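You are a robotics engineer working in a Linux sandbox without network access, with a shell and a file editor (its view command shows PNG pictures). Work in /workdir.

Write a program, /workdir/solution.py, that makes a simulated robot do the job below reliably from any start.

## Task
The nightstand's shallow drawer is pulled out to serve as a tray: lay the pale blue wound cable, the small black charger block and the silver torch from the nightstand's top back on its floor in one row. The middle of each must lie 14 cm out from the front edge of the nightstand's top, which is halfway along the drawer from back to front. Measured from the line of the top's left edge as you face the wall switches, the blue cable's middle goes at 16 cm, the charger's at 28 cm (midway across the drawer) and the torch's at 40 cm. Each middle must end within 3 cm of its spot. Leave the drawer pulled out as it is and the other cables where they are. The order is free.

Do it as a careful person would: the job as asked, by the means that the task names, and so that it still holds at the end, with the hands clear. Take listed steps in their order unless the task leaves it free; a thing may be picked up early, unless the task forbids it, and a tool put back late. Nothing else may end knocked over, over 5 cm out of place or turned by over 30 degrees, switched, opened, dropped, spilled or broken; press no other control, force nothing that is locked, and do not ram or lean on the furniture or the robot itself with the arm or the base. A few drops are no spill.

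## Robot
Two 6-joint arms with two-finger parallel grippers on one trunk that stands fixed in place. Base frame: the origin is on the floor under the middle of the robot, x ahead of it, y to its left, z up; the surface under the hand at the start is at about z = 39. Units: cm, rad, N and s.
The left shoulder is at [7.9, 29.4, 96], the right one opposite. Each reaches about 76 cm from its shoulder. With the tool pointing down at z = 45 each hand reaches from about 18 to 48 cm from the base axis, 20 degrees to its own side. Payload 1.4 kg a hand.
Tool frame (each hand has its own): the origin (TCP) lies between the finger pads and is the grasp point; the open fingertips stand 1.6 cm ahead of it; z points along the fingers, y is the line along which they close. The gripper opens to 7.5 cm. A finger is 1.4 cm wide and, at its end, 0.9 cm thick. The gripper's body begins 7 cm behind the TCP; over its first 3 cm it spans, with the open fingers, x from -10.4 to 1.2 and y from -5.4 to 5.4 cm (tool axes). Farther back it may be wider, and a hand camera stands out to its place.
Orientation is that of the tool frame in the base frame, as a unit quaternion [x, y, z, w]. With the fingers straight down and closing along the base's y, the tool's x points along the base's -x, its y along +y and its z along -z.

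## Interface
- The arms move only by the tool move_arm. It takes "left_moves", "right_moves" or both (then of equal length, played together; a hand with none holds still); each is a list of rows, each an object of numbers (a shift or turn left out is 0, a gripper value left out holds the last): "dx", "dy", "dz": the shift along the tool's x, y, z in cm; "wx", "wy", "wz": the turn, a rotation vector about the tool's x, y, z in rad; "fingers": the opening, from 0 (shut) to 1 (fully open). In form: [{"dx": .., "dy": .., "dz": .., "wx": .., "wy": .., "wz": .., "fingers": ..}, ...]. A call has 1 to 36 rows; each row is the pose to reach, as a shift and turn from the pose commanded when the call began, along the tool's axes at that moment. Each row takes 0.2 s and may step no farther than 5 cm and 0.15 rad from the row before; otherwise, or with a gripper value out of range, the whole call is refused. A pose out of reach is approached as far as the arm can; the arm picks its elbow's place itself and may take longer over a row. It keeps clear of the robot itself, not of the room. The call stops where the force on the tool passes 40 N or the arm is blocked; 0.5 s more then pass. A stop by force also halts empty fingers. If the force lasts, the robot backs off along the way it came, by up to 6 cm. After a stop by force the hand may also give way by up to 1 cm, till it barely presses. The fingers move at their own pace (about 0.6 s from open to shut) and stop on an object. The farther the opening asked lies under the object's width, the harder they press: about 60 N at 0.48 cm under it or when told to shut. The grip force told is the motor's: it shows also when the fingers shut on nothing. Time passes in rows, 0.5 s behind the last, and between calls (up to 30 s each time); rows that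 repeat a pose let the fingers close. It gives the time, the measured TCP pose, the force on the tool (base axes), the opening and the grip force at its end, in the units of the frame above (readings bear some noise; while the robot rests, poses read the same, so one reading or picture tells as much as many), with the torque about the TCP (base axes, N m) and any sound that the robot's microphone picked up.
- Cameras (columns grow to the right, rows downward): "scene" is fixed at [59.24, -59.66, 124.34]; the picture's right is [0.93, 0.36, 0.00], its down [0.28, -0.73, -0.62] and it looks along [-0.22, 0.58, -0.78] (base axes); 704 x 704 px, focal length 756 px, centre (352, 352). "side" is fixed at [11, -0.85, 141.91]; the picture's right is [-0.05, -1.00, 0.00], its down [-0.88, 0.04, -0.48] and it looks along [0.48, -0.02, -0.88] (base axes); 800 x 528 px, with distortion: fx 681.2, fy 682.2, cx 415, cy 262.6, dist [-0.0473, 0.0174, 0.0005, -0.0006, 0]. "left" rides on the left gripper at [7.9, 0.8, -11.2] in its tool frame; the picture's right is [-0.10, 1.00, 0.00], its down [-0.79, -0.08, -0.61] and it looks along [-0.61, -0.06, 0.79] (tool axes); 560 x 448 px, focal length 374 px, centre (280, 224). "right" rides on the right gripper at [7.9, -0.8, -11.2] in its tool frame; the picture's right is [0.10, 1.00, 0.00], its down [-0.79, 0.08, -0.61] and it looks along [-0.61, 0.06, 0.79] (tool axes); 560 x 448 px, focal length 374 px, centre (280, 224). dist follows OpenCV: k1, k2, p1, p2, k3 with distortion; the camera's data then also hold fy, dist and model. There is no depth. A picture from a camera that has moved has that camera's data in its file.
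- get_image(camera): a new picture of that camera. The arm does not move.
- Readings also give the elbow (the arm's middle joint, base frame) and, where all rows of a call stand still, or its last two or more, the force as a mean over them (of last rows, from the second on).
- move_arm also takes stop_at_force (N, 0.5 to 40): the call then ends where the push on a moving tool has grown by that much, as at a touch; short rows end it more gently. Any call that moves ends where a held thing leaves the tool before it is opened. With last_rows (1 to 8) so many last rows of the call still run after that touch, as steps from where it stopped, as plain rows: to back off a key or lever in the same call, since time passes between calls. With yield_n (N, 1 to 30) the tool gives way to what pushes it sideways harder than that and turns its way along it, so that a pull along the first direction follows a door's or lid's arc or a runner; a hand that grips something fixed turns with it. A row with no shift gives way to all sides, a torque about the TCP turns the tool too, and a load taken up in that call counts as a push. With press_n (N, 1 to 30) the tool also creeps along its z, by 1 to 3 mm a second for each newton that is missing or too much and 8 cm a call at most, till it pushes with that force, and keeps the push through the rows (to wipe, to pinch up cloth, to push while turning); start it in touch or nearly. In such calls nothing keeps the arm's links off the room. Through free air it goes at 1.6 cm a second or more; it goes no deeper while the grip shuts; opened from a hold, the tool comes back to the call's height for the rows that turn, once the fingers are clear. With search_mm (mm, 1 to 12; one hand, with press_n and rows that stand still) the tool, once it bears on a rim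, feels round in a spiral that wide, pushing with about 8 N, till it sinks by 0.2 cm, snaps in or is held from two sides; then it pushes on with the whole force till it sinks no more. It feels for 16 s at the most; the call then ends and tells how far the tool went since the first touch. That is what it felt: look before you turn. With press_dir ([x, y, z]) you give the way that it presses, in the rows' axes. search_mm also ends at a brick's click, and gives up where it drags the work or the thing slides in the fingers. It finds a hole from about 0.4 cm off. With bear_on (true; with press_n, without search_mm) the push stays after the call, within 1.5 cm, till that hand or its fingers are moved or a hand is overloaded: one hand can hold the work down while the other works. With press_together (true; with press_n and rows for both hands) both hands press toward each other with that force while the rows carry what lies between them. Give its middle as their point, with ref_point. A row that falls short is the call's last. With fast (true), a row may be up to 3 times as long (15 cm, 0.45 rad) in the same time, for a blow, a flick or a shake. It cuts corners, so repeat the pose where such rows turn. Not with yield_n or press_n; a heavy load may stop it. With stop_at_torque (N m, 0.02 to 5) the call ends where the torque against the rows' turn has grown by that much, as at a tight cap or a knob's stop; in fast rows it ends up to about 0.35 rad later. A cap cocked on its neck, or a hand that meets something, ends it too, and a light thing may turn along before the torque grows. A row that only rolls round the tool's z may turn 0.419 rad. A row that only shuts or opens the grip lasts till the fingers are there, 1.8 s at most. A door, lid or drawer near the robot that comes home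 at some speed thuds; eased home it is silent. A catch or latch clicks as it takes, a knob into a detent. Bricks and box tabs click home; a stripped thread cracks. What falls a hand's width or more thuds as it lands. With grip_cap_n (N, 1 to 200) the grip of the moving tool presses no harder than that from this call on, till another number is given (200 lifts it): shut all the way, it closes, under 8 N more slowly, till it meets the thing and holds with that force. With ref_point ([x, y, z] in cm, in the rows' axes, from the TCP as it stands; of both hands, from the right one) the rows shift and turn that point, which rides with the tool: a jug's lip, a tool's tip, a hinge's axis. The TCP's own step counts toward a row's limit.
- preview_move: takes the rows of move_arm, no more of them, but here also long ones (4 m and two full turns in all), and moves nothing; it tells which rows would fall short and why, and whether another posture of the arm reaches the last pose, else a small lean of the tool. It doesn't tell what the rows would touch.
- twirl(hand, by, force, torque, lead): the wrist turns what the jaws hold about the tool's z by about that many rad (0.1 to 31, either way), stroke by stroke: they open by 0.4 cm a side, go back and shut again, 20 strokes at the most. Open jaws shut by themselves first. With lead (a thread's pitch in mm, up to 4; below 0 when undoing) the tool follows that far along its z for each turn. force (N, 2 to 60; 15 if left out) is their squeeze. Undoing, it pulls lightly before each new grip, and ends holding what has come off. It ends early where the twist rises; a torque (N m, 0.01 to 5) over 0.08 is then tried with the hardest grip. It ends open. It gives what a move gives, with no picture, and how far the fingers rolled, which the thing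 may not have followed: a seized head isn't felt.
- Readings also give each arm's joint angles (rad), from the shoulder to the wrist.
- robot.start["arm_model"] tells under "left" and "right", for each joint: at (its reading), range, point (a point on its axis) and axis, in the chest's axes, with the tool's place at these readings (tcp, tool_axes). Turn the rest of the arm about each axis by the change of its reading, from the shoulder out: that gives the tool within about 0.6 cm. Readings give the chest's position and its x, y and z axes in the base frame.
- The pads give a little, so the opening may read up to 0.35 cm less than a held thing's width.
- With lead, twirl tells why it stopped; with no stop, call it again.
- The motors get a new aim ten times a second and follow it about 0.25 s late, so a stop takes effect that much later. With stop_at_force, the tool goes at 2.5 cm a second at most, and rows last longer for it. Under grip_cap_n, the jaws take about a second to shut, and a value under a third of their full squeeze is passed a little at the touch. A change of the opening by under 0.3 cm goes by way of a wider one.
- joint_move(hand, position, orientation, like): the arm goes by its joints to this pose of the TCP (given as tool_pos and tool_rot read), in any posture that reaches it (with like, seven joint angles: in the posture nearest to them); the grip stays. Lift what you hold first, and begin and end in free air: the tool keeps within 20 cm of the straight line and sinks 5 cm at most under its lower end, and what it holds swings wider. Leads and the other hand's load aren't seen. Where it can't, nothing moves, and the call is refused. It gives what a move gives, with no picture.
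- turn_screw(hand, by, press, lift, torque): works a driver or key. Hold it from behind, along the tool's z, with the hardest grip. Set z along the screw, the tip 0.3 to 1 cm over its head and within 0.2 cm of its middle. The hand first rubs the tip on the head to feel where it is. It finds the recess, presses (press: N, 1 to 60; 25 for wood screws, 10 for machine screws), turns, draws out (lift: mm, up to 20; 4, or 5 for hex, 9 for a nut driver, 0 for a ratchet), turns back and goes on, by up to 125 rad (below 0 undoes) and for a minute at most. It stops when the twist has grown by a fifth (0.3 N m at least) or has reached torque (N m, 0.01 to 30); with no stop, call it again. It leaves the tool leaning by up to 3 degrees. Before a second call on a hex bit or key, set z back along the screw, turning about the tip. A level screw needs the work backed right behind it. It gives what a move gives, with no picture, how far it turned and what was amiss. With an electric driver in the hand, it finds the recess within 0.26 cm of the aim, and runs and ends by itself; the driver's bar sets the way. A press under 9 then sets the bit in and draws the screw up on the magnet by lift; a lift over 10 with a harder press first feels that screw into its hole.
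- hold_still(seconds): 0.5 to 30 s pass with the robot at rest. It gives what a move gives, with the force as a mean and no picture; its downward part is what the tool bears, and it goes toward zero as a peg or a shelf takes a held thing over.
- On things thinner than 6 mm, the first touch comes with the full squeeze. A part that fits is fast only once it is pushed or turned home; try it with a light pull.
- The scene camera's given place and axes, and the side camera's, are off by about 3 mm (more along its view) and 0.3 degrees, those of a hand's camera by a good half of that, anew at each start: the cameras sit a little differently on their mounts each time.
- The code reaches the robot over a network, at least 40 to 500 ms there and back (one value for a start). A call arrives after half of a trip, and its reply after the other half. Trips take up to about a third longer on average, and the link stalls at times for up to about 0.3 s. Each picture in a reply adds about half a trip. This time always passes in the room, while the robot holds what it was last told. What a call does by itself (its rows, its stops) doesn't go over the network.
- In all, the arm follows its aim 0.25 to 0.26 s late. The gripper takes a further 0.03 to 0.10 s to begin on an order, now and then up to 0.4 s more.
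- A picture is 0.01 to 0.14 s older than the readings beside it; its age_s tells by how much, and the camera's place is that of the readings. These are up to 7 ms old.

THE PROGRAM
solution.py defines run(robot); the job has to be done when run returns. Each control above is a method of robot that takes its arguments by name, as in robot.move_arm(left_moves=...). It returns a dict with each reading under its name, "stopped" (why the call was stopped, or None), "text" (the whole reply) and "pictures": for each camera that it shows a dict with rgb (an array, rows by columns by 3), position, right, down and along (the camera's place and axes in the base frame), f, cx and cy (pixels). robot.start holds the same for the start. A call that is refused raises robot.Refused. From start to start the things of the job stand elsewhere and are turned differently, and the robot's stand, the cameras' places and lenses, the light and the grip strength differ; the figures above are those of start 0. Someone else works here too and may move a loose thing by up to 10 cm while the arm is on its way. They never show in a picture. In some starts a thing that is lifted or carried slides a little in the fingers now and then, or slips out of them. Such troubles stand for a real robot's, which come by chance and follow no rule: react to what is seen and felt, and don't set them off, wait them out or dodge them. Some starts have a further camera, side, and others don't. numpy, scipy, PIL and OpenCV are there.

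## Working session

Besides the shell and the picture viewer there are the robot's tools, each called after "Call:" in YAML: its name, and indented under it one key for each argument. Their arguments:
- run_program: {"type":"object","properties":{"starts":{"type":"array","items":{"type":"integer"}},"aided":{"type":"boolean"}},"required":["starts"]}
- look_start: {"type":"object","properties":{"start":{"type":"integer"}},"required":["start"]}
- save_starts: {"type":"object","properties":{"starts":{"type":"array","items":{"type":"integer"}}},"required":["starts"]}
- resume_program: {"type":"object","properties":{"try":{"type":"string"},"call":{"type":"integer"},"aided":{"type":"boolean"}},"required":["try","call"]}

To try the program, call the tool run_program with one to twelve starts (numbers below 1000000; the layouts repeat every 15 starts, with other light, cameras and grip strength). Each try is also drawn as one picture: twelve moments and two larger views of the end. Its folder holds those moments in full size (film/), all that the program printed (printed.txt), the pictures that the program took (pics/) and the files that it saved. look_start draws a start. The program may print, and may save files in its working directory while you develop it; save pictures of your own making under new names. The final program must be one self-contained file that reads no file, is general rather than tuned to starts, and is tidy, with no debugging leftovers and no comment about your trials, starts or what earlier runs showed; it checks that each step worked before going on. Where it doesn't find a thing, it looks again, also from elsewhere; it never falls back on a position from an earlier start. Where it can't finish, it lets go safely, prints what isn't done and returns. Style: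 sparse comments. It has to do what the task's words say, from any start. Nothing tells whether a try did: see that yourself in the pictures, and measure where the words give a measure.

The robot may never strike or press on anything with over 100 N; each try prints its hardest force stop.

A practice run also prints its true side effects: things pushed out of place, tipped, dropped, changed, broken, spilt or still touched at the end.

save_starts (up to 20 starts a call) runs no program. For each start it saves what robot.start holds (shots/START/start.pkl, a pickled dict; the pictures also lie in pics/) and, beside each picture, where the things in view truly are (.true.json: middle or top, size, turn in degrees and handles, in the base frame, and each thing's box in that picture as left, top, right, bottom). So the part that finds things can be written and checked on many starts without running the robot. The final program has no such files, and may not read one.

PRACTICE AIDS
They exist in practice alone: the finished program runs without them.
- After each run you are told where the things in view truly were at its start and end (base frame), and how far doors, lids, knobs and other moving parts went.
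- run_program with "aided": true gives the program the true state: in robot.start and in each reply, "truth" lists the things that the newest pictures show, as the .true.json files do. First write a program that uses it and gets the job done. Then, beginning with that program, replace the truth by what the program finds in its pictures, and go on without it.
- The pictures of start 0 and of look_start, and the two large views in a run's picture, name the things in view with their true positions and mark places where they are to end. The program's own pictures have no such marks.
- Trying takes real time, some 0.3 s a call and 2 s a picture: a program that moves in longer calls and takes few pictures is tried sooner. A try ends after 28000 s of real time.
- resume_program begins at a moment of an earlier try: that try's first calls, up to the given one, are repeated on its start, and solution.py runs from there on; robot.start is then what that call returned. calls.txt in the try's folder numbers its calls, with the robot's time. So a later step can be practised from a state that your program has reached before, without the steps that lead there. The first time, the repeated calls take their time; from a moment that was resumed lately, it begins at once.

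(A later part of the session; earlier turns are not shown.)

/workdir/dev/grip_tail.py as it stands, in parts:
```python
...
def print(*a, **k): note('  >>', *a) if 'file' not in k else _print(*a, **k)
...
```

Call:
run_program:
  starts: [150000,150001,150002,150003,150004,150005,150006,150007,150008,150009,150010,150011]

```text
start 150000: the program ran to its end; ended at 286 s after 173 calls; force stops 0; side effects: none; picture: runs/070_start150000/film.png
truly, at the start (base frame, cm): charger middle [51.7, 2.0, 53.1], turned -90.0 degrees; nightstand drawer top [33.0, -5.0, 39.0], turned -90.0 degrees; torch middle [64.0, -24.7, 54.2], turned 0.0 degrees; wound cable middle [53.5, 9.7, 52.9], turned -86.0 degrees; wound cable middle [55.4, -12.1, 53.4], turned -139.0 degrees; small plug middle [56.8, -4.6, 52.3], turned 123.0 degrees; nightstand drawer middle [35.0, -5.0, 41.9], slid to 30.0 (shut 0.0, open 30.0); wound cable middle [41.8, -22.9, 40.1], turned -90.0 degrees; wide plug middle [68.3, -18.2, 52.4], turned -171.0 degrees
truly, at the end (base frame, cm): charger middle [32.7, -4.2, 40.1], turned -180.0 degrees; nightstand drawer top [33.0, -5.0, 39.0], turned -90.0 degrees; torch middle [32.9, -16.4, 41.2], turned 31.0 degrees; wound cable middle [34.0, 7.1, 39.9], turned 25.0 degrees; handset cord middle [7.2, -68.3, 55.9]; star key middle [27.3, -68.4, 58.5], slid to -0.0 (shut 0.0, open 0.2); zero key middle [27.3, -70.6, 58.5], slid to -0.0 (shut 0.0, open 0.2); hash key middle [27.3, -72.8, 58.5], slid to -0.0 (shut 0.0, open 0.2); handset middle [31.4, -62.7, 60.6], turned -90.0 degrees; seven key middle [29.7, -68.4, 58.5], slid to -0.0 (shut 0.0, open 0.2); eight key middle [29.7, -70.6, 58.5], slid to -0.0 (shut 0.0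, open 0.2); nine key middle [29.7, -72.8, 58.5], slid to -0.0 (shut 0.0, open 0.2); four key middle [32.1, -68.4, 58.5], slid to -0.0 (shut 0.0, open 0.2); five key middle [32.1, -70.6, 58.5], slid to -0.0 (shut 0.0, open 0.2); telephone middle [31.5, -67.5, 57.1], turned -90.0 degrees; six key middle [32.1, -72.8, 58.5], slid to -0.0 (shut 0.0, open 0.2)
truly, parts that move: nightstand drawer slides from 0 (shut) to 300 (open) mm: 300 at the start, 299.5 to 300 on the way, 299.5 at the end; star key slides from 0 (shut) to 2 (open) mm: -0 at the start, -0 to -0 on the way, -0 at the end; zero key slides from 0 (shut) to 2 (open) mm: -0 at the start, -0 to -0 on the way, -0 at the end; hash key slides from 0 (shut) to 2 (open) mm: -0 at the start, -0 to -0 on the way, -0 at the end; seven key slides from 0 (shut) to 2 (open) mm: -0 at the start, -0 to -0 on the way, -0 at the end; eight key slides from 0 (shut) to 2 (open) mm: -0 at the start, -0 to -0 on the way, -0 at the end; nine key slides from 0 (shut) to 2 (open) mm: -0 at the start, -0 to -0 on the way, -0 at the end; four key slides from 0 (shut) to 2 (open) mm: -0 at the start, -0 to -0 on the way, -0 at the end
Done: the torch lies 0.3 cm from its spot.
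Done: the cable lies 1.1 cm from its spot.
Done: the charger lies 0.9 cm from its spot.

start 150001: the program ran to its end; ended at 313 s after 182 calls; force stops 0; side effects: none; picture: runs/070_start150001/film.png
truly, at the start (base frame, cm): charger middle [51.7, 7.0, 53.1], turned -90.0 degrees; nightstand drawer top [33.0, 0.1, 39.0], turned -90.0 degrees; torch middle [63.4, -23.1, 54.2], turned 0.0 degrees; wound cable middle [50.1, 16.4, 52.9], turned 13.0 degrees; wound cable middle [55.4, -7.1, 53.4], turned -139.0 degrees; small plug middle [56.8, 0.4, 52.3], turned 123.0 degrees; wide plug middle [68.3, -13.2, 52.4], turned -171.0 degrees; telephone line middle [61.9, -47.9, 54.4]; wound cable middle [41.8, -17.9, 40.1], turned -90.0 degrees; handset middle [31.4, -57.7, 60.6], turned -90.0 degrees; nightstand drawer middle [35.0, 0.1, 41.9], slid to 30.0 (shut 0.0, open 30.0); one key middle [34.5, -63.4, 58.5], slid to -0.0 (shut 0.0, open 0.2); charging cable middle [75.0, 3.0, 52.3]; four key middle [32.1, -63.4, 58.5], slid to -0.0 (shut 0.0, open 0.2); telephone middle [31.5, -62.5, 57.1], turned -90.0 degrees
truly, at the end (base frame, cm): charger middle [33.4, 1.4, 40.1], turned -132.0 degrees; nightstand drawer top [33.0, 0.1, 39.0], turned -90.0 degrees; torch middle [33.4, -10.9, 41.2], turned 19.0 degrees; wound cable middle [33.9, 13.1, 39.9], turned 2.0 degrees; handset cord middle [7.2, -63.3, 55.9]; star key middle [27.3, -63.4, 58.5], slid to -0.0 (shut 0.0, open 0.2); zero key middle [27.3, -65.6, 58.5], slid to -0.0 (shut 0.0, open 0.2); hash key middle [27.3, -67.8, 58.5], slid to -0.0 (shut 0.0, open 0.2); seven key middle [29.7, -63.4, 58.5], slid to -0.0 (shut 0.0, open 0.2); eight key middle [29.7, -65.6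, 58.5], slid to -0.0 (shut 0.0, open 0.2); handset middle [31.4, -57.7, 60.6], turned -90.0 degrees; nine key middle [29.7, -67.8, 58.5], slid to -0.0 (shut 0.0, open 0.2); four key middle [32.1, -63.4, 58.5], slid to -0.0 (shut 0.0, open 0.2); five key middle [32.1, -65.6, 58.5], slid to -0.0 (shut 0.0, open 0.2); six key middle [32.1, -67.8, 58.5], slid to -0.0 (shut 0.0, open 0.2); telephone middle [31.5, -62.5, 57.1], turned -90.0 degrees
truly, parts that move: nightstand drawer slides from 0 (shut) to 300 (open) mm: 300 at the start, 300 to 300 on the way, 300 at the end; one key slides from 0 (shut) to 2 (open) mm: -0 at the start, -0 to -0 on the way, -0 at the end; four key slides from 0 (shut) to 2 (open) mm: -0 at the start, -0 to -0 on the way, -0 at the end; star key slides from 0 (shut) to 2 (open) mm: -0 at the start, -0 to -0 on the way, -0 at the end; zero key slides from 0 (shut) to 2 (open) mm: -0 at the start, -0 to -0 on the way, -0 at the end; hash key slides from 0 (shut) to 2 (open) mm: -0 at the start, -0 to -0 on the way, -0 at the end; seven key slides from 0 (shut) to 2 (open) mm: -0 at the start, -0 to -0 on the way, -0 at the end; eight key slides from 0 (shut) to 2 (open) mm: -0 at the start, -0 to -0 on the way, -0 at the end
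The torch does not lie as the survey showed.
Done: the torch lies 1.1 cm from its spot.
Done: the cable lies 1.3 cm from its spot.
Done: the charger lies 1.7 cm from its spot.

start 150002: the program ran to its end; ended at 354 s after 220 calls; force stops 0; side effects: none; picture: runs/070_start150002/film.png
truly, at the start (base frame, cm): charger middle [51.7, 12.0, 53.1], turned -90.0 degrees; nightstand drawer top [33.0, 5.0, 39.0], turned -90.0 degrees; torch middle [65.5, -19.4, 54.2], turned 0.0 degrees; wound cable middle [52.8, 21.5, 52.9], turned -135.0 degrees; wound cable middle [55.4, -2.1, 53.4], turned -139.0 degrees; small plug middle [56.8, 5.4, 52.3], turned 123.0 degrees; wound cable middle [41.8, -12.9, 40.1], turned -90.0 degrees; wide plug middle [68.3, -8.2, 52.4], turned -171.0 degrees; nightstand drawer middle [35.0, 5.0, 41.9], slid to 30.0 (shut 0.0, open 30.0); charging cable middle [75.0, 7.9, 52.3]; do not disturb switch middle [89.1, 17.3, 78.8], turned to -4.5 degrees (shut -4.0, open 4.0)
truly, at the end (base frame, cm): charger middle [33.0, 5.4, 40.1], turned -119.0 degrees; nightstand drawer top [33.0, 5.0, 39.0], turned -90.0 degrees; torch middle [32.8, -5.2, 41.2], turned 21.0 degrees; wound cable middle [33.3, 18.0, 39.9], turned 177.0 degrees; handset cord middle [7.2, -58.3, 55.9]; zero key middle [27.3, -60.6, 58.5], slid to -0.0 (shut 0.0, open 0.2); hash key middle [27.3, -62.8, 58.5], slid to -0.0 (shut 0.0, open 0.2); star key middle [27.3, -58.4, 58.5], slid to -0.0 (shut 0.0, open 0.2); eight key middle [29.7, -60.6, 58.5], slid to -0.0 (shut 0.0, open 0.2); nine key middle [29.7, -62.8, 58.5], slid to -0.0 (shut 0.0, open 0.2); seven key middle [29.7, -58.4, 58.5], slid to -0.0 (shut 0.0, open 0.2);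 handset middle [31.4, -52.7, 60.6], turned -90.0 degrees; five key middle [32.1, -60.6, 58.5], slid to -0.0 (shut 0.0, open 0.2); six key middle [32.1, -62.8, 58.5], slid to -0.0 (shut 0.0, open 0.2); four key middle [32.1, -58.4, 58.5], slid to -0.0 (shut 0.0, open 0.2); telephone middle [31.5, -57.5, 57.1], turned -90.0 degrees
truly, parts that move: nightstand drawer slides from 0 (shut) to 300 (open) mm: 300 at the start, 300 to 300 on the way, 300 at the end; do not disturb switch turns from -4 (shut) to 4 (open) degrees: -4.5 at the start, -4.5 to -4.5 on the way, -4.5 at the end; star key slides from 0 (shut) to 2 (open) mm: -0 at the start, -0 to -0 on the way, -0 at the end; zero key slides from 0 (shut) to 2 (open) mm: -0 at the start, -0 to -0 on the way, -0 at the end; hash key slides from 0 (shut) to 2 (open) mm: -0 at the start, -0 to -0 on the way, -0 at the end; eight key slides from 0 (shut) to 2 (open) mm: -0 at the start, -0 to -0 on the way, -0 at the end; nine key slides from 0 (shut) to 2 (open) mm: -0 at the start, -0 to -0 on the way, -0 at the end; seven key slides from 0 (shut) to 2 (open) mm: -0 at the start, -0 to -0 on the way, -0 at the end
The torch does not lie as the survey showed.
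Done: the torch lies 1.7 cm from its spot.
Done: the cable lies 1.0 cm from its spot.
Done: the charger lies 0.6 cm from its spot.

start 150003: the program ran to its end; ended at 335 s after 174 calls; force stops 0; side effects: none; picture: runs/070_start150003/film.png
truly, at the start (base frame, cm): charger middle [51.7, 7.0, 53.1], turned -90.0 degrees; nightstand drawer top [33.0, 0.1, 39.0], turned -90.0 degrees; torch middle [69.7, -25.2, 54.2], turned 0.0 degrees; wound cable middle [50.9, 16.3, 52.9], turned 28.0 degrees; wound cable middle [55.4, -7.1, 53.4], turned -139.0 degrees; wide plug middle [68.3, -13.2, 52.4], turned -171.0 degrees; small plug middle [56.8, 0.4, 52.3], turned 123.0 degrees; nightstand drawer middle [35.0, 0.1, 41.9], slid to 30.0 (shut 0.0, open 30.0); wound cable middle [41.8, -17.9, 40.1], turned -90.0 degrees; telephone line middle [61.9, -47.9, 54.4]; nightstand drawer ring middle [15.8, 0.1, 43.5], turned to 0.0 degrees (shut 0.0, open 100.0); handset middle [31.4, -57.7, 60.6], turned -90.0 degrees
truly, at the end (base frame, cm): charger middle [32.6, -0.5, 40.1], turned -128.0 degrees; nightstand drawer top [33.1, 0.1, 39.0], turned -90.0 degrees; torch middle [33.5, -11.2, 41.2], turned 24.0 degrees; wound cable middle [33.6, 11.2, 39.9], turned -2.0 degrees; handset cord middle [7.2, -63.3, 55.9]; star key middle [27.3, -63.4, 58.5], slid to -0.0 (shut 0.0, open 0.2); zero key middle [27.3, -65.6, 58.5], slid to -0.0 (shut 0.0, open 0.2); hash key middle [27.3, -67.8, 58.5], slid to -0.0 (shut 0.0, open 0.2); seven key middle [29.7, -63.4, 58.5], slid to -0.0 (shut 0.0, open 0.2); handset middle [31.4, -57.7, 60.6], turned -90.0 degrees; eight key middle [29.7, -65.6, 58.5], slid to -0.0 (shut 0.0, open 0.2);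 nine key middle [29.7, -67.8, 58.5], slid to -0.0 (shut 0.0, open 0.2); four key middle [32.1, -63.4, 58.5], slid to -0.0 (shut 0.0, open 0.2); five key middle [32.1, -65.6, 58.5], slid to -0.0 (shut 0.0, open 0.2); six key middle [32.1, -67.8, 58.5], slid to -0.0 (shut 0.0, open 0.2); telephone middle [31.5, -62.5, 57.1], turned -90.0 degrees
truly, parts that move: nightstand drawer slides from 0 (shut) to 300 (open) mm: 300 at the start, 299 to 300 on the way, 299.2 at the end; nightstand drawer ring turns from 0 (shut) to 100 (open) degrees: 0 at the start, 0 to 0 on the way, 0 at the end; star key slides from 0 (shut) to 2 (open) mm: -0 at the start, -0 to -0 on the way, -0 at the end; zero key slides from 0 (shut) to 2 (open) mm: -0 at the start, -0 to -0 on the way, -0 at the end; hash key slides from 0 (shut) to 2 (open) mm: -0 at the start, -0 to -0 on the way, -0 at the end; seven key slides from 0 (shut) to 2 (open) mm: -0 at the start, -0 to -0 on the way, -0 at the end; eight key slides from 0 (shut) to 2 (open) mm: -0 at the start, -0 to -0 on the way, -0 at the end; nine key slides from 0 (shut) to 2 (open) mm: -0 at the start, -0 to -0 on the way, -0 at the end
Done: the torch lies 1.2 cm from its spot.
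Done: the cable lies 0.9 cm from its spot.
Done: the charger lies 0.5 cm from its spot.

start 150004: the program ran to its end; ended at 287 s after 170 calls; force stops 0; side effects: none; picture: runs/070_start150004/film.png
truly, at the start (base frame, cm): charger middle [56.7, 7.0, 53.1], turned -90.0 degrees; nightstand drawer top [38.0, 0.0, 39.0], turned -90.0 degrees; torch middle [65.3, -18.3, 54.2], turned 0.0 degrees; wound cable middle [58.0, 19.9, 52.9], turned 103.0 degrees; wound cable middle [60.4, -7.1, 53.4], turned -139.0 degrees; small plug middle [61.8, 0.3, 52.3], turned 123.0 degrees; nightstand drawer middle [40.0, 0.0, 41.9], slid to 30.0 (shut 0.0, open 30.0); wound cable middle [46.8, -17.9, 40.1], turned -90.0 degrees; nightstand drawer ring middle [20.8, 0.0, 43.5], turned to 0.0 degrees (shut 0.0, open 100.0); wide plug middle [73.3, -13.2, 52.4], turned -171.0 degrees
truly, at the end (base frame, cm): charger middle [37.9, 0.3, 40.1], turned -148.0 degrees; nightstand drawer top [38.0, 0.0, 39.0], turned -90.0 degrees; torch middle [38.1, -11.3, 41.2], turned 38.0 degrees; wound cable middle [38.8, 12.8, 39.9], turned 132.0 degrees; handset cord middle [12.2, -63.3, 55.9]; star key middle [32.3, -63.4, 58.5], slid to -0.0 (shut 0.0, open 0.2); zero key middle [32.3, -65.6, 58.5], slid to -0.0 (shut 0.0, open 0.2); hash key middle [32.3, -67.8, 58.5], slid to -0.0 (shut 0.0, open 0.2); seven key middle [34.7, -63.4, 58.5], slid to -0.0 (shut 0.0, open 0.2); handset middle [36.4, -57.7, 60.6], turned -90.0 degrees; eight key middle [34.7, -65.6, 58.5], slid to -0.0 (shut 0.0, open 0.2); nine key middle [34.7, -67.8, 58.5], slid to -0.0 (shut 0.0, open 0.2); four key middle [37.1, -63.4, 58.5], slid to -0.0 (shut 0.0, open 0.2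); five key middle [37.1, -65.6, 58.5], slid to -0.0 (shut 0.0, open 0.2); six key middle [37.1, -67.8, 58.5], slid to -0.0 (shut 0.0, open 0.2); telephone middle [36.5, -62.5, 57.1], turned -90.0 degrees
truly, parts that move: nightstand drawer slides from 0 (shut) to 300 (open) mm: 300 at the start, 299.9 to 300 on the way, 300 at the end; nightstand drawer ring turns from 0 (shut) to 100 (open) degrees: 0 at the start, 0 to 0 on the way, 0 at the end; star key slides from 0 (shut) to 2 (open) mm: -0 at the start, -0 to -0 on the way, -0 at the end; zero key slides from 0 (shut) to 2 (open) mm: -0 at the start, -0 to -0 on the way, -0 at the end; hash key slides from 0 (shut) to 2 (open) mm: -0 at the start, -0 to -0 on the way, -0 at the end; seven key slides from 0 (shut) to 2 (open) mm: -0 at the start, -0 to -0 on the way, -0 at the end; eight key slides from 0 (shut) to 2 (open) mm: -0 at the start, -0 to -0 on the way, -0 at the end; nine key slides from 0 (shut) to 2 (open) mm: -0 at the start, -0 to -0 on the way, -0 at the end
Done: the torch lies 0.4 cm from its spot.
Done: the cable lies 1.1 cm from its spot.
Done: the charger lies 0.3 cm from its spot.

start 150005: the program ran to its end; ended at 255 s after 169 calls; force stops 0; side effects: none; picture: runs/070_start150005/film.png
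truly, at the start (base frame, cm): charger middle [51.7, 12.0, 53.1], turned -90.0 degrees; nightstand drawer top [33.0, 5.0, 39.0], turned -90.0 degrees; torch middle [65.4, -19.4, 54.2], turned 0.0 degrees; wound cable middle [53.7, 20.5, 52.9], turned -78.0 degrees; wound cable middle [55.4, -2.1, 53.4], turned -139.0 degrees; small plug middle [56.8, 5.4, 52.3], turned 123.0 degrees; nightstand drawer middle [35.0, 5.0, 41.9], slid to 30.0 (shut 0.0, open 30.0); wide plug middle [68.3, -8.2, 52.4], turned -171.0 degrees
truly, at the end (base frame, cm): charger middle [32.8, 5.9, 40.1], turned -116.0 degrees; nightstand drawer top [33.0, 5.0, 39.0], turned -90.0 degrees; torch middle [33.5, -6.7, 41.2], turned 29.0 degrees; wound cable middle [33.5, 16.9, 39.9], turned -44.0 degrees; handset cord middle [7.2, -58.3, 55.9]; handset middle [31.4, -52.7, 60.6], turned -90.0 degrees; four key middle [32.1, -58.4, 58.5], slid to -0.0 (shut 0.0, open 0.2); telephone middle [31.5, -57.5, 57.1], turned -90.0 degrees; two key middle [34.5, -60.6, 58.5], slid to -0.0 (shut 0.0, open 0.2); one key middle [34.5, -58.4, 58.5], slid to -0.0 (shut 0.0, open 0.2)
truly, parts that move: nightstand drawer slides from 0 (shut) to 300 (open) mm: 300 at the start, 300 to 300 on the way, 300 at the end; four key slides from 0 (shut) to 2 (open) mm: -0 at the start, -0 to -0 on the way, -0 at the end; two key slides from 0 (shut) to 2 (open) mm: -0 at the start, -0 to -0 on the way, -0 at the end; one key slides from 0 (shut) to 2 (open) mm: -0 at the start, -0 to -0 on the way, -0 at the end; night light switch turns from -4 (shut) to 4 (open) degrees: -4.5 at the start, -4.5 to -4.5 on the way, -4.5 at the end; window bed lamp switch turns from -4 (shut) to 4 (open) degrees: -4.5 at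 the start, -4.5 to -4.5 on the way, -4.5 at the end; wall bed lamp switch turns from -4 (shut) to 4 (open) degrees: -4.5 at the start, -4.5 to -4.5 on the way, -4.5 at the end; room light switch turns from -4 (shut) to 4 (open) degrees: 4.5 at the start, 4.5 to 4.5 on the way, 4.5 at the end
Done: the torch lies 0.8 cm from its spot.
Done: the cable lies 0.6 cm from its spot.
Done: the charger lies 1.1 cm from its spot.

start 150006: the program ran to its end; ended at 255 s after 168 calls; force stops 0; side effects: none; picture: runs/070_start150006/film.png
truly, at the start (base frame, cm): charger middle [56.7, 2.0, 53.1], turned -90.0 degrees; nightstand drawer top [38.0, -5.0, 39.0], turned -90.0 degrees; torch middle [67.4, -30.6, 54.2], turned 0.0 degrees; wound cable middle [58.7, 12.4, 52.9], turned 166.0 degrees; small plug middle [61.8, -4.7, 52.3], turned 123.0 degrees; nightstand drawer middle [40.0, -5.0, 41.9], slid to 30.0 (shut 0.0, open 30.0); wound cable middle [60.4, -12.1, 53.4], turned -139.0 degrees; nightstand drawer ring middle [20.8, -5.0, 43.5], turned to 0.0 degrees (shut 0.0, open 100.0); wound cable middle [46.8, -22.9, 40.1], turned -90.0 degrees
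truly, at the end (base frame, cm): charger middle [38.0, -4.4, 40.1], turned -144.0 degrees; nightstand drawer top [38.0, -5.0, 39.0], turned -90.0 degrees; torch middle [38.0, -16.8, 41.2], turned 20.0 degrees; wound cable middle [37.8, 8.1, 39.9], turned -139.0 degrees; handset cord middle [12.2, -68.3, 55.9]; star key middle [32.3, -68.4, 58.5], slid to -0.0 (shut 0.0, open 0.2); hash key middle [32.3, -72.8, 58.5], slid to -0.0 (shut 0.0, open 0.2); handset middle [36.4, -62.7, 60.6], turned -90.0 degrees; seven key middle [34.7, -68.4, 58.5], slid to -0.0 (shut 0.0, open 0.2); eight key middle [34.7, -70.6, 58.5], slid to -0.0 (shut 0.0, open 0.2)
truly, parts that move: nightstand drawer slides from 0 (shut) to 300 (open) mm: 300 at the start, 299.5 to 300 on the way, 299.5 at the end; nightstand drawer ring turns from 0 (shut) to 100 (open) degrees: 0 at the start, 0 to 0 on the way, 0 at the end; star key slides from 0 (shut) to 2 (open) mm: -0 at the start, -0 to -0 on the way, -0 at the end; seven key slides from 0 (shut) to 2 (open) mm: -0 at the start, -0 to -0 on the way, -0 at the end; eight key slides from 0 (shut) to 2 (open) mm: -0 at the start, -0 to -0 on the way, -0 at the end; night light switch turns from -4 (shut) to 4 (open) degrees: -4.5 at the start, -4.5 to -4.5 on the way, -4.5 at the end; window bed lamp switch turns from -4 (shut) to 4 (open) degrees: -4.5 at the start, -4.5 to -4.5 on the way, -4.5 at the end; wall bed lamp switch turns from -4 (shut) to 4 (open) degrees: -4.5 at the start, -4.5 to -4.5 on the way, -4.5 at the end
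Done: the torch lies 0.1 cm from its spot.
Done: the cable lies 0.9 cm from its spot.
Done: the charger lies 0.7 cm from its spot.

start 150007: the program ran to its end; ended at 264 s after 173 calls; force stops 0; side effects: none; picture: runs/070_start150007/film.png
truly, at the start (base frame, cm): charger middle [56.7, 7.0, 53.1], turned -90.0 degrees; nightstand drawer top [38.0, 0.0, 39.0], turned -90.0 degrees; torch middle [66.8, -22.0, 54.2], turned 0.0 degrees; wound cable middle [58.0, 15.1, 52.9], turned 128.0 degrees; wound cable middle [60.4, -7.1, 53.4], turned -139.0 degrees; small plug middle [61.8, 0.3, 52.3], turned 123.0 degrees; wound cable middle [46.8, -17.9, 40.1], turned -90.0 degrees; nightstand drawer middle [40.0, 0.0, 41.9], slid to 30.0 (shut 0.0, open 30.0); nightstand drawer ring middle [20.8, 0.0, 43.5], turned to 0.0 degrees (shut 0.0, open 100.0); wide plug middle [73.3, -13.2, 52.4], turned -171.0 degrees; handset middle [36.4, -57.7, 60.6], turned -90.0 degrees
truly, at the end (base frame, cm): charger middle [37.7, 0.5, 40.1], turned -144.0 degrees; nightstand drawer top [38.0, 0.0, 39.0], turned -90.0 degrees; torch middle [37.9, -11.2, 41.2], turned 37.0 degrees; wound cable middle [38.8, 12.0, 39.9], turned 146.0 degrees; handset cord middle [12.2, -63.3, 55.9]; star key middle [32.3, -63.4, 58.5], slid to -0.0 (shut 0.0, open 0.2); zero key middle [32.3, -65.6, 58.5], slid to -0.0 (shut 0.0, open 0.2); hash key middle [32.3, -67.8, 58.5], slid to -0.0 (shut 0.0, open 0.2); seven key middle [34.7, -63.4, 58.5], slid to -0.0 (shut 0.0, open 0.2); eight key middle [34.7, -65.6, 58.5], slid to -0.0 (shut 0.0, open 0.2); handset middle [36.4, -57.7, 60.6], turned -90.0 degrees; nine key middle [34.7, -67.8, 58.5], slid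 to -0.0 (shut 0.0, open 0.2); four key middle [37.1, -63.4, 58.5], slid to -0.0 (shut 0.0, open 0.2); five key middle [37.1, -65.6, 58.5], slid to -0.0 (shut 0.0, open 0.2)
truly, parts that move: nightstand drawer slides from 0 (shut) to 300 (open) mm: 300 at the start, 299.9 to 300 on the way, 299.9 at the end; nightstand drawer ring turns from 0 (shut) to 100 (open) degrees: 0 at the start, 0 to 0 on the way, 0 at the end; zero key slides from 0 (shut) to 2 (open) mm: -0 at the start, -0 to -0 on the way, -0 at the end; hash key slides from 0 (shut) to 2 (open) mm: -0 at the start, -0 to -0 on the way, -0 at the end; eight key slides from 0 (shut) to 2 (open) mm: -0 at the start, -0 to -0 on the way, -0 at the end; nine key slides from 0 (shut) to 2 (open) mm: -0 at the start, -0 to -0 on the way, -0 at the end; star key slides from 0 (shut) to 2 (open) mm: -0 at the start, -0 to -0 on the way, -0 at the end; seven key slides from 0 (shut) to 2 (open) mm: -0 at the start, -0 to -0 on the way, -0 at the end
Done: the torch lies 0.7 cm from its spot.
Done: the cable lies 0.7 cm from its spot.
Done: the charger lies 0.8 cm from its spot.

start 150008: the program ran to its end; ended at 304 s after 189 calls; force stops 0; side effects: none; picture: runs/070_start150008/film.png
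truly, at the start (base frame, cm): charger middle [51.7, 12.0, 53.1], turned -90.0 degrees; nightstand drawer top [33.0, 5.0, 39.0], turned -90.0 degrees; torch middle [64.1, -16.0, 54.2], turned 0.0 degrees; wound cable middle [53.4, 22.2, 52.9], turned 125.0 degrees; wound cable middle [55.4, -2.1, 53.4], turned -139.0 degrees; small plug middle [56.8, 5.4, 52.3], turned 123.0 degrees; wound cable middle [41.8, -12.9, 40.1], turned -90.0 degrees; nightstand drawer middle [35.0, 5.0, 41.9], slid to 30.0 (shut 0.0, open 30.0); wide plug middle [68.3, -8.2, 52.4], turned -171.0 degrees; handset middle [31.4, -52.7, 60.6], turned -90.0 degrees; telephone line middle [61.9, -42.9, 54.4]
truly, at the end (base frame, cm): charger middle [32.8, 5.1, 40.1], turned -125.0 degrees; nightstand drawer top [33.0, 5.0, 39.0], turned -90.0 degrees; torch middle [34.1, -6.7, 41.2], turned 32.0 degrees; wound cable middle [33.4, 17.6, 39.9], turned 129.0 degrees; handset cord middle [7.2, -58.3, 55.9]; zero key middle [27.3, -60.6, 58.5], slid to -0.0 (shut 0.0, open 0.2); star key middle [27.3, -58.4, 58.5], slid to -0.0 (shut 0.0, open 0.2); nine key middle [29.7, -62.8, 58.5], slid to -0.0 (shut 0.0, open 0.2); eight key middle [29.7, -60.6, 58.5], slid to -0.0 (shut 0.0, open 0.2); seven key middle [29.7, -58.4, 58.5], slid to -0.0 (shut 0.0, open 0.2); handset middle [31.4, -52.7, 60.6], turned -90.0 degrees; six key middle [32.1, -62.8, 58.5], slid to -0.0 (shut 0.0, open 0.2); five key middle [32.1, -60.6, 58.5], slid to -0.0 (shut 0.0, open 0.2); four key middle [32.1, -58.4, 58.5], slid to -0.0 (shut 0.0, open 0.2); telephone middle [31.5, -57.5, 57.1], turned -90.0 degrees; three key middle [34.5, -62.8, 58.5], slid to -0.0 (shut 0.0, open 0.2)
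truly, parts that move: nightstand drawer slides from 0 (shut) to 300 (open) mm: 300 at the start, 300 to 300 on the way, 300 at the end; zero key slides from 0 (shut) to 2 (open) mm: -0 at the start, -0 to -0 on the way, -0 at the end; star key slides from 0 (shut) to 2 (open) mm: -0 at the start, -0 to -0 on the way, -0 at the end; nine key slides from 0 (shut) to 2 (open) mm: -0 at the start, -0 to -0 on the way, -0 at the end; eight key slides from 0 (shut) to 2 (open) mm: -0 at the start, -0 to -0 on the way, -0 at the end; seven key slides from 0 (shut) to 2 (open) mm: -0 at the start, -0 to -0 on the way, -0 at the end; six key slides from 0 (shut) to 2 (open) mm: -0 at the start, -0 to -0 on the way, -0 at the end; five key slides from 0 (shut) to 2 (open) mm: -0 at the start, -0 to -0 on the way, -0 at the end
The hand met something above the torch.
Done: the torch lies 1.0 cm from its spot.
Done: the cable lies 0.6 cm from its spot.
Done: the charger lies 0.3 cm from its spot.

start 150009: the program ran to its end; ended at 293 s after 194 calls; force stops 0; side effects: none; picture: runs/070_start150009/film.png
truly, at the start (base frame, cm): charger middle [56.7, 12.0, 53.1], turned -90.0 degrees; nightstand drawer top [38.0, 5.0, 39.0], turned -90.0 degrees; torch middle [62.3, -11.5, 54.2], turned 0.0 degrees; wound cable middle [58.7, 20.9, 52.9], turned 130.0 degrees; wound cable middle [60.4, -2.1, 53.4], turned -139.0 degrees; wound cable middle [46.8, -12.9, 40.1], turned -90.0 degrees; small plug middle [61.8, 5.3, 52.3], turned 123.0 degrees; nightstand drawer middle [40.0, 5.0, 41.9], slid to 30.0 (shut 0.0, open 30.0); nightstand drawer ring middle [20.8, 5.0, 43.5], turned to 0.0 degrees (shut 0.0, open 100.0); wide plug middle [73.3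, -8.2, 52.4], turned -171.0 degrees; handset middle [36.4, -52.7, 60.6], turned -90.0 degrees
truly, at the end (base frame, cm): charger middle [38.1, 5.6, 40.1], turned -141.0 degrees; nightstand drawer top [38.1, 5.0, 39.0], turned -90.0 degrees; torch middle [37.9, -5.9, 41.1], turned 28.0 degrees; wound cable middle [38.1, 17.6, 39.9], turned -145.0 degrees; handset cord middle [12.2, -58.3, 55.9]; hash key middle [32.3, -62.8, 58.5], slid to -0.0 (shut 0.0, open 0.2); zero key middle [32.3, -60.6, 58.5], slid to -0.0 (shut 0.0, open 0.2); star key middle [32.3, -58.4, 58.5], slid to -0.0 (shut 0.0, open 0.2); nine key middle [34.7, -62.8, 58.5], slid to -0.0 (shut 0.0, open 0.2); eight key middle [34.7, -60.6, 58.5], slid to -0.0 (shut 0.0, open 0.2); seven key middle [34.7, -58.4, 58.5], slid to -0.0 (shut 0.0, open 0.2)
truly, parts that move: nightstand drawer slides from 0 (shut) to 300 (open) mm: 300 at the start, 299.4 to 300 on the way, 299.4 at the end; nightstand drawer ring turns from 0 (shut) to 100 (open) degrees: 0 at the start, 0 to 0 on the way, 0 at the end; hash key slides from 0 (shut) to 2 (open) mm: -0 at the start, -0 to -0 on the way, -0 at the end; zero key slides from 0 (shut) to 2 (open) mm: -0 at the start, -0 to -0 on the way, -0 at the end; star key slides from 0 (shut) to 2 (open) mm: -0 at the start, -0 to -0 on the way, -0 at the end; nine key slides from 0 (shut) to 2 (open) mm: -0 at the start, -0 to -0 on the way, -0 at the end; eight key slides from 0 (shut) to 2 (open) mm: -0 at the start, -0 to -0 on the way, -0 at the end; seven key slides from 0 (shut) to 2 (open) mm: -0 at the start, -0 to -0 on the way, -0 at the end
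The right arm was stopped: stopped in row 14 (right hand): the held thing left the tool; the commanded pose is now the measured one
The right arm was stopped: stopped in row 8 (right hand): the held thing left the tool; the commanded pose is now the measured one
Done: the torch lies 0.8 cm from its spot.
Done: the cable lies 0.5 cm from its spot.
Done: the charger lies 0.8 cm from its spot.

start 150010: the program ran to its end; ended at 398 s after 253 calls; force stops 0; side effects: none; picture: runs/070_start150010/film.png
truly, at the start (base frame, cm): charger middle [56.7, 7.0, 53.1], turned -90.0 degrees; nightstand drawer top [38.0, 0.0, 39.0], turned -90.0 degrees; torch middle [69.7, -26.1, 54.2], turned 0.0 degrees; wound cable middle [57.4, 19.6, 52.9], turned -10.0 degrees; wound cable middle [60.4, -7.1, 53.4], turned -139.0 degrees; small plug middle [61.8, 0.3, 52.3], turned 123.0 degrees; nightstand drawer middle [40.0, 0.0, 41.9], slid to 30.0 (shut 0.0, open 30.0); wound cable middle [46.8, -17.9, 40.1], turned -90.0 degrees
truly, at the end (base frame, cm): charger middle [38.5, -0.3, 40.1], turned -144.0 degrees; nightstand drawer top [38.4, 0.0, 39.0], turned -90.0 degrees; torch middle [38.7, -11.7, 41.2], turned 23.0 degrees; wound cable middle [39.1, 11.2, 39.9], turned 13.0 degrees; handset cord middle [12.2, -63.3, 55.9]; star key middle [32.3, -63.4, 58.5], slid to -0.0 (shut 0.0, open 0.2); zero key middle [32.3, -65.6, 58.5], slid to -0.0 (shut 0.0, open 0.2); hash key middle [32.3, -67.8, 58.5], slid to -0.0 (shut 0.0, open 0.2); seven key middle [34.7, -63.4, 58.5], slid to -0.0 (shut 0.0, open 0.2); eight key middle [34.7, -65.6, 58.5], slid to -0.0 (shut 0.0, open 0.2); handset middle [36.4, -57.7, 60.6], turned -90.0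 degrees; nine key middle [34.7, -67.8, 58.5], slid to -0.0 (shut 0.0, open 0.2); four key middle [37.1, -63.4, 58.5], slid to -0.0 (shut 0.0, open 0.2); five key middle [37.1, -65.6, 58.5], slid to -0.0 (shut 0.0, open 0.2); six key middle [37.1, -67.8, 58.5], slid to -0.0 (shut 0.0, open 0.2)
truly, parts that move: nightstand drawer slides from 0 (shut) to 300 (open) mm: 300 at the start, 296 to 300 on the way, 296.2 at the end; star key slides from 0 (shut) to 2 (open) mm: -0 at the start, -0 to -0 on the way, -0 at the end; zero key slides from 0 (shut) to 2 (open) mm: -0 at the start, -0 to -0 on the way, -0 at the end; hash key slides from 0 (shut) to 2 (open) mm: -0 at the start, -0 to -0 on the way, -0 at the end; seven key slides from 0 (shut) to 2 (open) mm: -0 at the start, -0 to -0 on the way, -0 at the end; eight key slides from 0 (shut) to 2 (open) mm: -0 at the start, -0 to -0 on the way, -0 at the end; nine key slides from 0 (shut) to 2 (open) mm: -0 at the start, -0 to -0 on the way, -0 at the end; four key slides from 0 (shut) to 2 (open) mm: -0 at the start, -0 to -0 on the way, -0 at the end
The right arm was stopped: stopped in row 4 (right hand): the held thing left the tool; the commanded pose is now the measured one
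The fingers got no firm hold of the torch.
The right arm was stopped: stopped in row 4 (right hand): the held thing left the tool; the commanded pose is now the measured one
The fingers got no firm hold of the torch.
Done: the torch lies 0.5 cm from its spot.
Done: the cable lies 1.0 cm from its spot.
Done: the charger lies 0.1 cm from its spot.

start 150011: the program ran to its end; ended at 390 s after 239 calls; force stops 0; side effects: none; picture: runs/070_start150011/film.png
truly, at the start (base frame, cm): charger middle [51.7, 2.0, 53.1], turned -90.0 degrees; nightstand drawer top [33.0, -5.0, 39.0], turned -90.0 degrees; torch middle [61.7, -29.4, 54.2], turned 0.0 degrees; wound cable middle [53.2, 10.8, 52.9], turned -121.0 degrees; wound cable middle [55.4, -12.1, 53.4], turned -139.0 degrees; small plug middle [56.8, -4.6, 52.3], turned 123.0 degrees; wound cable middle [41.8, -22.9, 40.1], turned -90.0 degrees; wide plug middle [68.3, -18.2, 52.4], turned -171.0 degrees; nightstand drawer middle [35.0, -5.0, 41.9], slid to 30.0 (shut 0.0, open 30.0)
truly, at the end (base frame, cm): charger middle [33.9, -4.3, 40.1], turned -40.0 degrees; nightstand drawer top [33.0, -5.0, 39.0], turned -90.0 degrees; torch middle [33.2, -16.6, 41.2], turned 25.0 degrees; wound cable middle [33.5, 7.8, 39.9], turned -138.0 degrees; handset cord middle [7.2, -68.3, 55.9]; star key middle [27.3, -68.4, 58.5], slid to -0.0 (shut 0.0, open 0.2); handset middle [31.4, -62.7, 60.6], turned -90.0 degrees; zero key middle [27.3, -70.6, 58.5], slid to -0.0 (shut 0.0, open 0.2); hash key middle [27.3, -72.8, 58.5], slid to -0.0 (shut 0.0, open 0.2); seven key middle [29.7, -68.4, 58.5], slid to -0.0 (shut 0.0, open 0.2); eight key middle [29.7, -70.6, 58.5], slid to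 -0.0 (shut 0.0, open 0.2); nine key middle [29.7, -72.8, 58.5], slid to -0.0 (shut 0.0, open 0.2); four key middle [32.1, -68.4, 58.5], slid to -0.0 (shut 0.0, open 0.2); telephone middle [31.5, -67.5, 57.1], turned -90.0 degrees; five key middle [32.1, -70.6, 58.5], slid to -0.0 (shut 0.0, open 0.2); six key middle [32.1, -72.8, 58.5], slid to -0.0 (shut 0.0, open 0.2)
truly, parts that move: nightstand drawer slides from 0 (shut) to 300 (open) mm: 300 at the start, 299.9 to 300 on the way, 300 at the end; star key slides from 0 (shut) to 2 (open) mm: -0 at the start, -0 to -0 on the way, -0 at the end; zero key slides from 0 (shut) to 2 (open) mm: -0 at the start, -0 to -0 on the way, -0 at the end; hash key slides from 0 (shut) to 2 (open) mm: -0 at the start, -0 to -0 on the way, -0 at the end; seven key slides from 0 (shut) to 2 (open) mm: -0 at the start, -0 to -0 on the way, -0 at the end; eight key slides from 0 (shut) to 2 (open) mm: -0 at the start, -0 to -0 on the way, -0 at the end; nine key slides from 0 (shut) to 2 (open) mm: -0 at the start, -0 to -0 on the way, -0 at the end; four key slides from 0 (shut) to 2 (open) mm: -0 at the start, -0 to -0 on the way, -0 at the end
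The torch does not lie as the survey showed.
The fingers got no firm hold of the torch.
The right arm was stopped: stopped in row 2 (right hand): the held thing left the tool; the commanded pose is now the measured one
The charger does not lie as the survey showed.
Done: the torch lies 0.2 cm from its spot.
Done: the cable lies 0.8 cm from its spot.
Done: the charger lies 0.9 cm from its spot.
```

```bash
cd /workdir/runs; ls 070_start150010 070_start150010/pics | head -50; head -c 1500 070_start150010/calls.txt; cat ../dev/replay.py
```

```text
070_start150010:
calls.txt
film
film.png
pics
printed.txt
solution.py

070_start150010/pics:
000_left.json
000_left.png
000_right.json
000_right.png
000_scene.json
000_scene.png
000_side.json
000_side.png
006_scene.json
006_scene.png
007_side.json
007_side.png
012_right.json
012_right.png
016_right.json
016_right.png
062_scene.json
062_scene.png
063_side.json
063_side.png
068_right.json
068_right.png
072_right.json
072_right.png
096_scene.json
096_scene.png
097_side.json
097_side.png
102_right.json
102_right.png
106_right.json
106_right.png
129_scene.json
129_scene.png
130_side.json
130_side.png
133_left.json
133_left.png
135_left.json
135_left.png
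138_left.json
1 1.7 s move_arm
2 3.8 s joint_move
3 5.4 s move_arm
4 7.5 s joint_move
5 7.6 s get_image
6 7.8 s get_image
7 20.5 s joint_move
8 23.9 s move_arm
9 24.9 s move_arm
10 24.9 s get_image
11 26.1 s move_arm
12 27.5 s move_arm
13 27.5 s get_image
14 28.6 s move_arm
15 29.6 s move_arm
16 30.6 s move_arm
17 31.6 s move_arm
18 32.5 s move_arm
19 33.5 s move_arm
20 34.5 s move_arm
21 35.6 s move_arm
22 36.6 s move_arm
23 37.6 s move_arm
24 38.6 s move_arm
25 39.5 s move_arm
26 40.5 s move_arm
27 41.7 s move_arm
28 42.7 s move_arm
29 45.5 s move_arm
30 46.8 s move_arm
31 48.4 s move_arm
32 49.4 s move_arm
33 54.4 s move_arm
34 55.3 s move_arm
35 58.7 s move_arm
36 59.7 s move_arm
37 60.7 s move_arm
38 61.6 s move_arm
39 62.6 s move_arm
40 63.6 s move_arm
41 64.6 s move_arm
42 65.5 s move_arm
43 66.5 s move_arm
44 67.5 s move_arm
45 69.7 s move_arm
46 70.7 s move_arm
47 73.2 s move_arm
48 76.8 s move_arm
49 79.0 s joint_move
50 79.0 s get_image
51 79.2 s get_image
52 87.8 s joint_move
53 90.3 s move_arm
54 92.7 s move_arm
55 92.8 s get_image
56 93.9 s move_arm
57 95.3 s move_arm
58 95.3 s get_image
59 96.4 s move_arm
60 97.4 s move_arm
61 98.4 s move_arm
62 99.3 s move_arm
63 100.3 s move_arm
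64 101.3 s move_arm
65 102.3 s move_arm
66 103.2 s move_arm
67 104.2 s move_arm
68 105.2 s move_arm
69 106.2 s move_arm
70 108.7 s move_arm
71 111.0 s move_arm
72 112.5 s hold_still
73 114.7 s move_arm
74 115.7 s move_arm
75 117.8 s move_arm
76 120.4 s move_arm
77 122.5 s joint_move
78 122.6 s get_import sys, json, glob, numpy as np, cv2
sys.path.insert(0,'/workdir')
import solution as S
from PIL import Image
from types import SimpleNamespace as NS
from scipy.spatial.transform import Rotation as R
def pic(run,n):
    p=json.load(open(f'/workdir/runs/{run}/pics/{n}.json')); p['rgb']=np.array(Image.open(f'/workdir/runs/{run}/pics/{n}.png').convert('RGB')); return p
def handpose(p,hand):
    s=1 if hand=='left' else -1
    A=np.array([[-.1*s,1,0],[-.79,-.08*s,-.61],[-.61,-.06*s,.79]]); B=np.array([p[k] for k in('right','down','along')])
    rot=R.align_vectors(B,A)[0]; pos=np.array(p['position'])-rot.apply([7.9,.8*s,-11.2])
    return np.r_[pos,(rot*S.FINGERS_DOWN.inv()).as_euler('ZYX',degrees=True)*(1,-1,1)]
def view(run,n,gap=7.5):
    p=pic(run,n); cam=n.split('_')[1]
    return S.View(p, NS(pose=handpose(p,cam),gap=gap) if cam in S.HANDS else None)
def survey(run,names,stand=None):
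    vs=[view(run,n) for n in names]; stand=stand or S.find_stand(vs,[]); [v.align(stand) for v in vs]
    return stand,vs,{n:S.find_thing(vs,stand,n,.6) for n in S.FROM_LEFT}
```

View /workdir/runs/070_start150010/film.png

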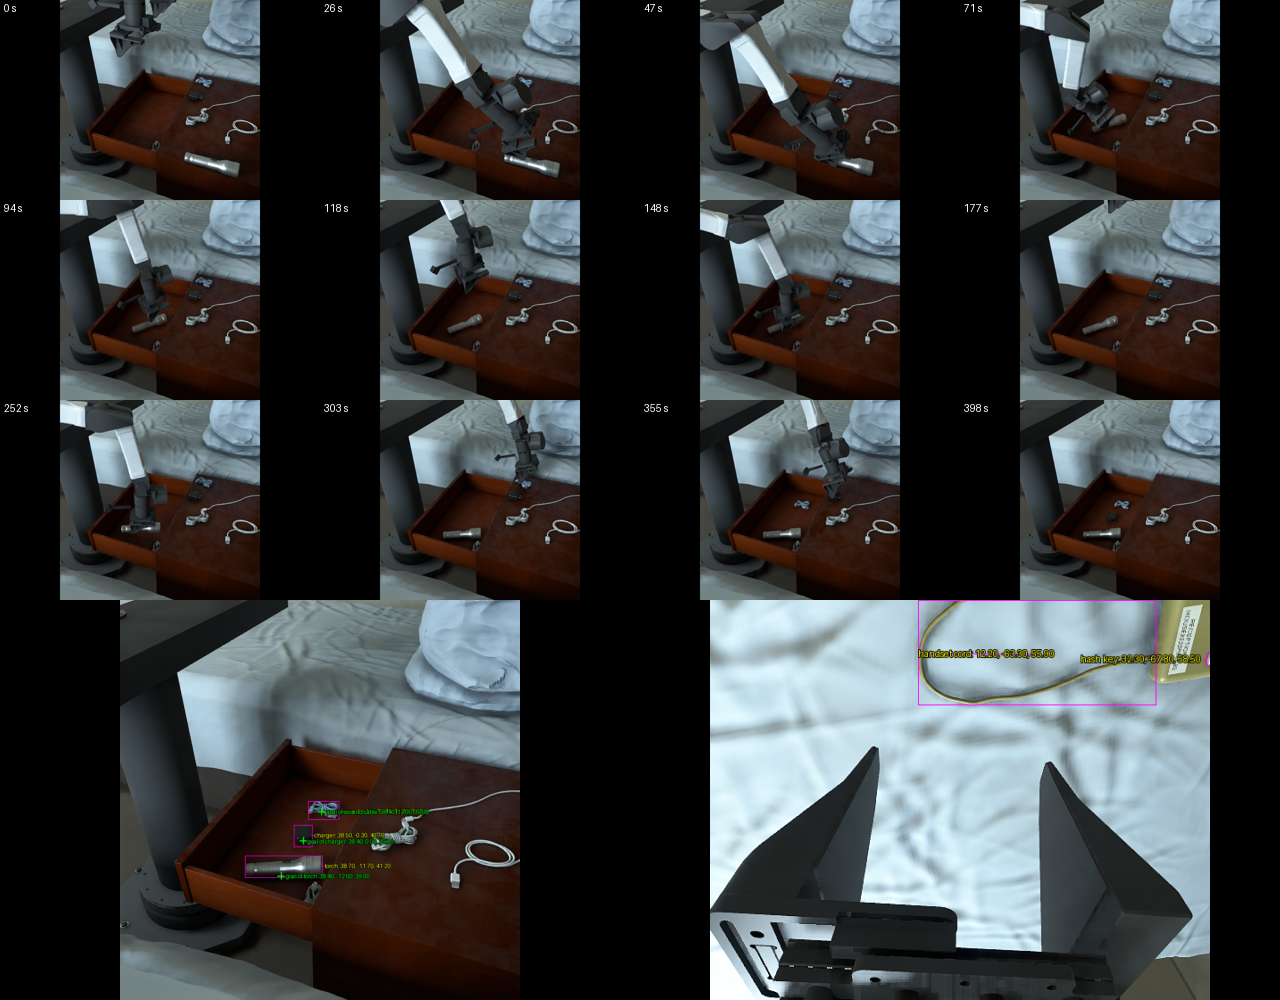

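View /workdir/runs/070_start150009/film.png

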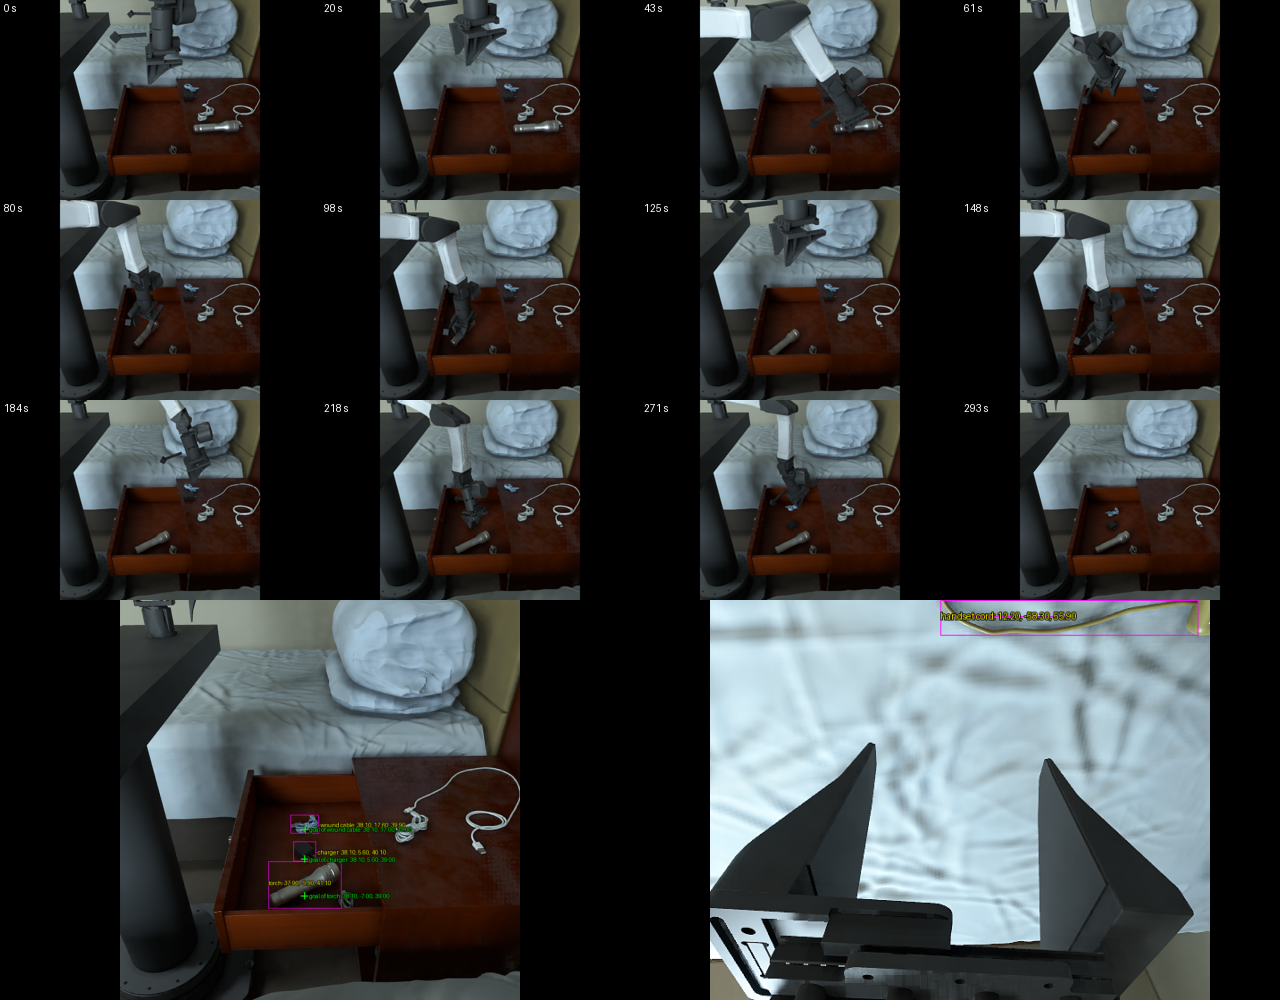

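```bash
cd /workdir/dev; sed -n '60,100p' ../runs/070_start150010/calls.txt | tr '\n' ';'; cat > ../solution.py <<'E'
import numpy as np
from scipy.spatial.transform import Rotation as R
def run(robot):
    r = robot.start
    def tell(tag, r):
        t = [t for t in robot.get_image(camera="scene").get("truth", []) if t["name"] == "torch"]
        print(tag, r["right_tool_pos"], r["right_finger_gap"], r["right_finger_force"], r["right_ft_force"], r.get("stopped"), t and (t[0]["centre"], t[0]["yaw"]))
    print((R.from_quat(r["right_tool_rot"]) * R.from_quat([0, 1, 0, 0]).inv()).as_euler("ZYX", degrees=True))
    tell("start", r)
    robot.get_image(camera="right")
    for k in range(9):
        d = R.from_quat(r["right_tool_rot"]).inv().apply([0, 0, 0.7])
        r = robot.move_arm(right_moves=[dict(dx=d[0], dy=d[1], dz=d[2])])
        tell(k, r)
        if r["stopped"]: break
    robot.get_image(camera="right")
E
```

```text
60 97.4 s move_arm;61 98.4 s move_arm;62 99.3 s move_arm;63 100.3 s move_arm;64 101.3 s move_arm;65 102.3 s move_arm;66 103.2 s move_arm;67 104.2 s move_arm;68 105.2 s move_arm;69 106.2 s move_arm;70 108.7 s move_arm;71 111.0 s move_arm;72 112.5 s hold_still;73 114.7 s move_arm;74 115.7 s move_arm;75 117.8 s move_arm;76 120.4 s move_arm;77 122.5 s joint_move;78 122.6 s get_image;79 122.8 s get_image;80 131.9 s joint_move;81 134.5 s move_arm;82 136.8 s move_arm;83 136.9 s get_image;84 138.1 s move_arm;85 139.5 s move_arm;86 139.5 s get_image;87 140.7 s move_arm;88 141.7 s move_arm;89 142.7 s move_arm;90 143.6 s move_arm;91 144.6 s move_arm;92 145.6 s move_arm;93 146.5 s move_arm;94 147.5 s move_arm;95 148.5 s move_arm;96 149.5 s move_arm;97 150.4 s move_arm;98 152.9 s move_arm;99 155.3 s move_arm;100 156.8 s hold_still;
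```

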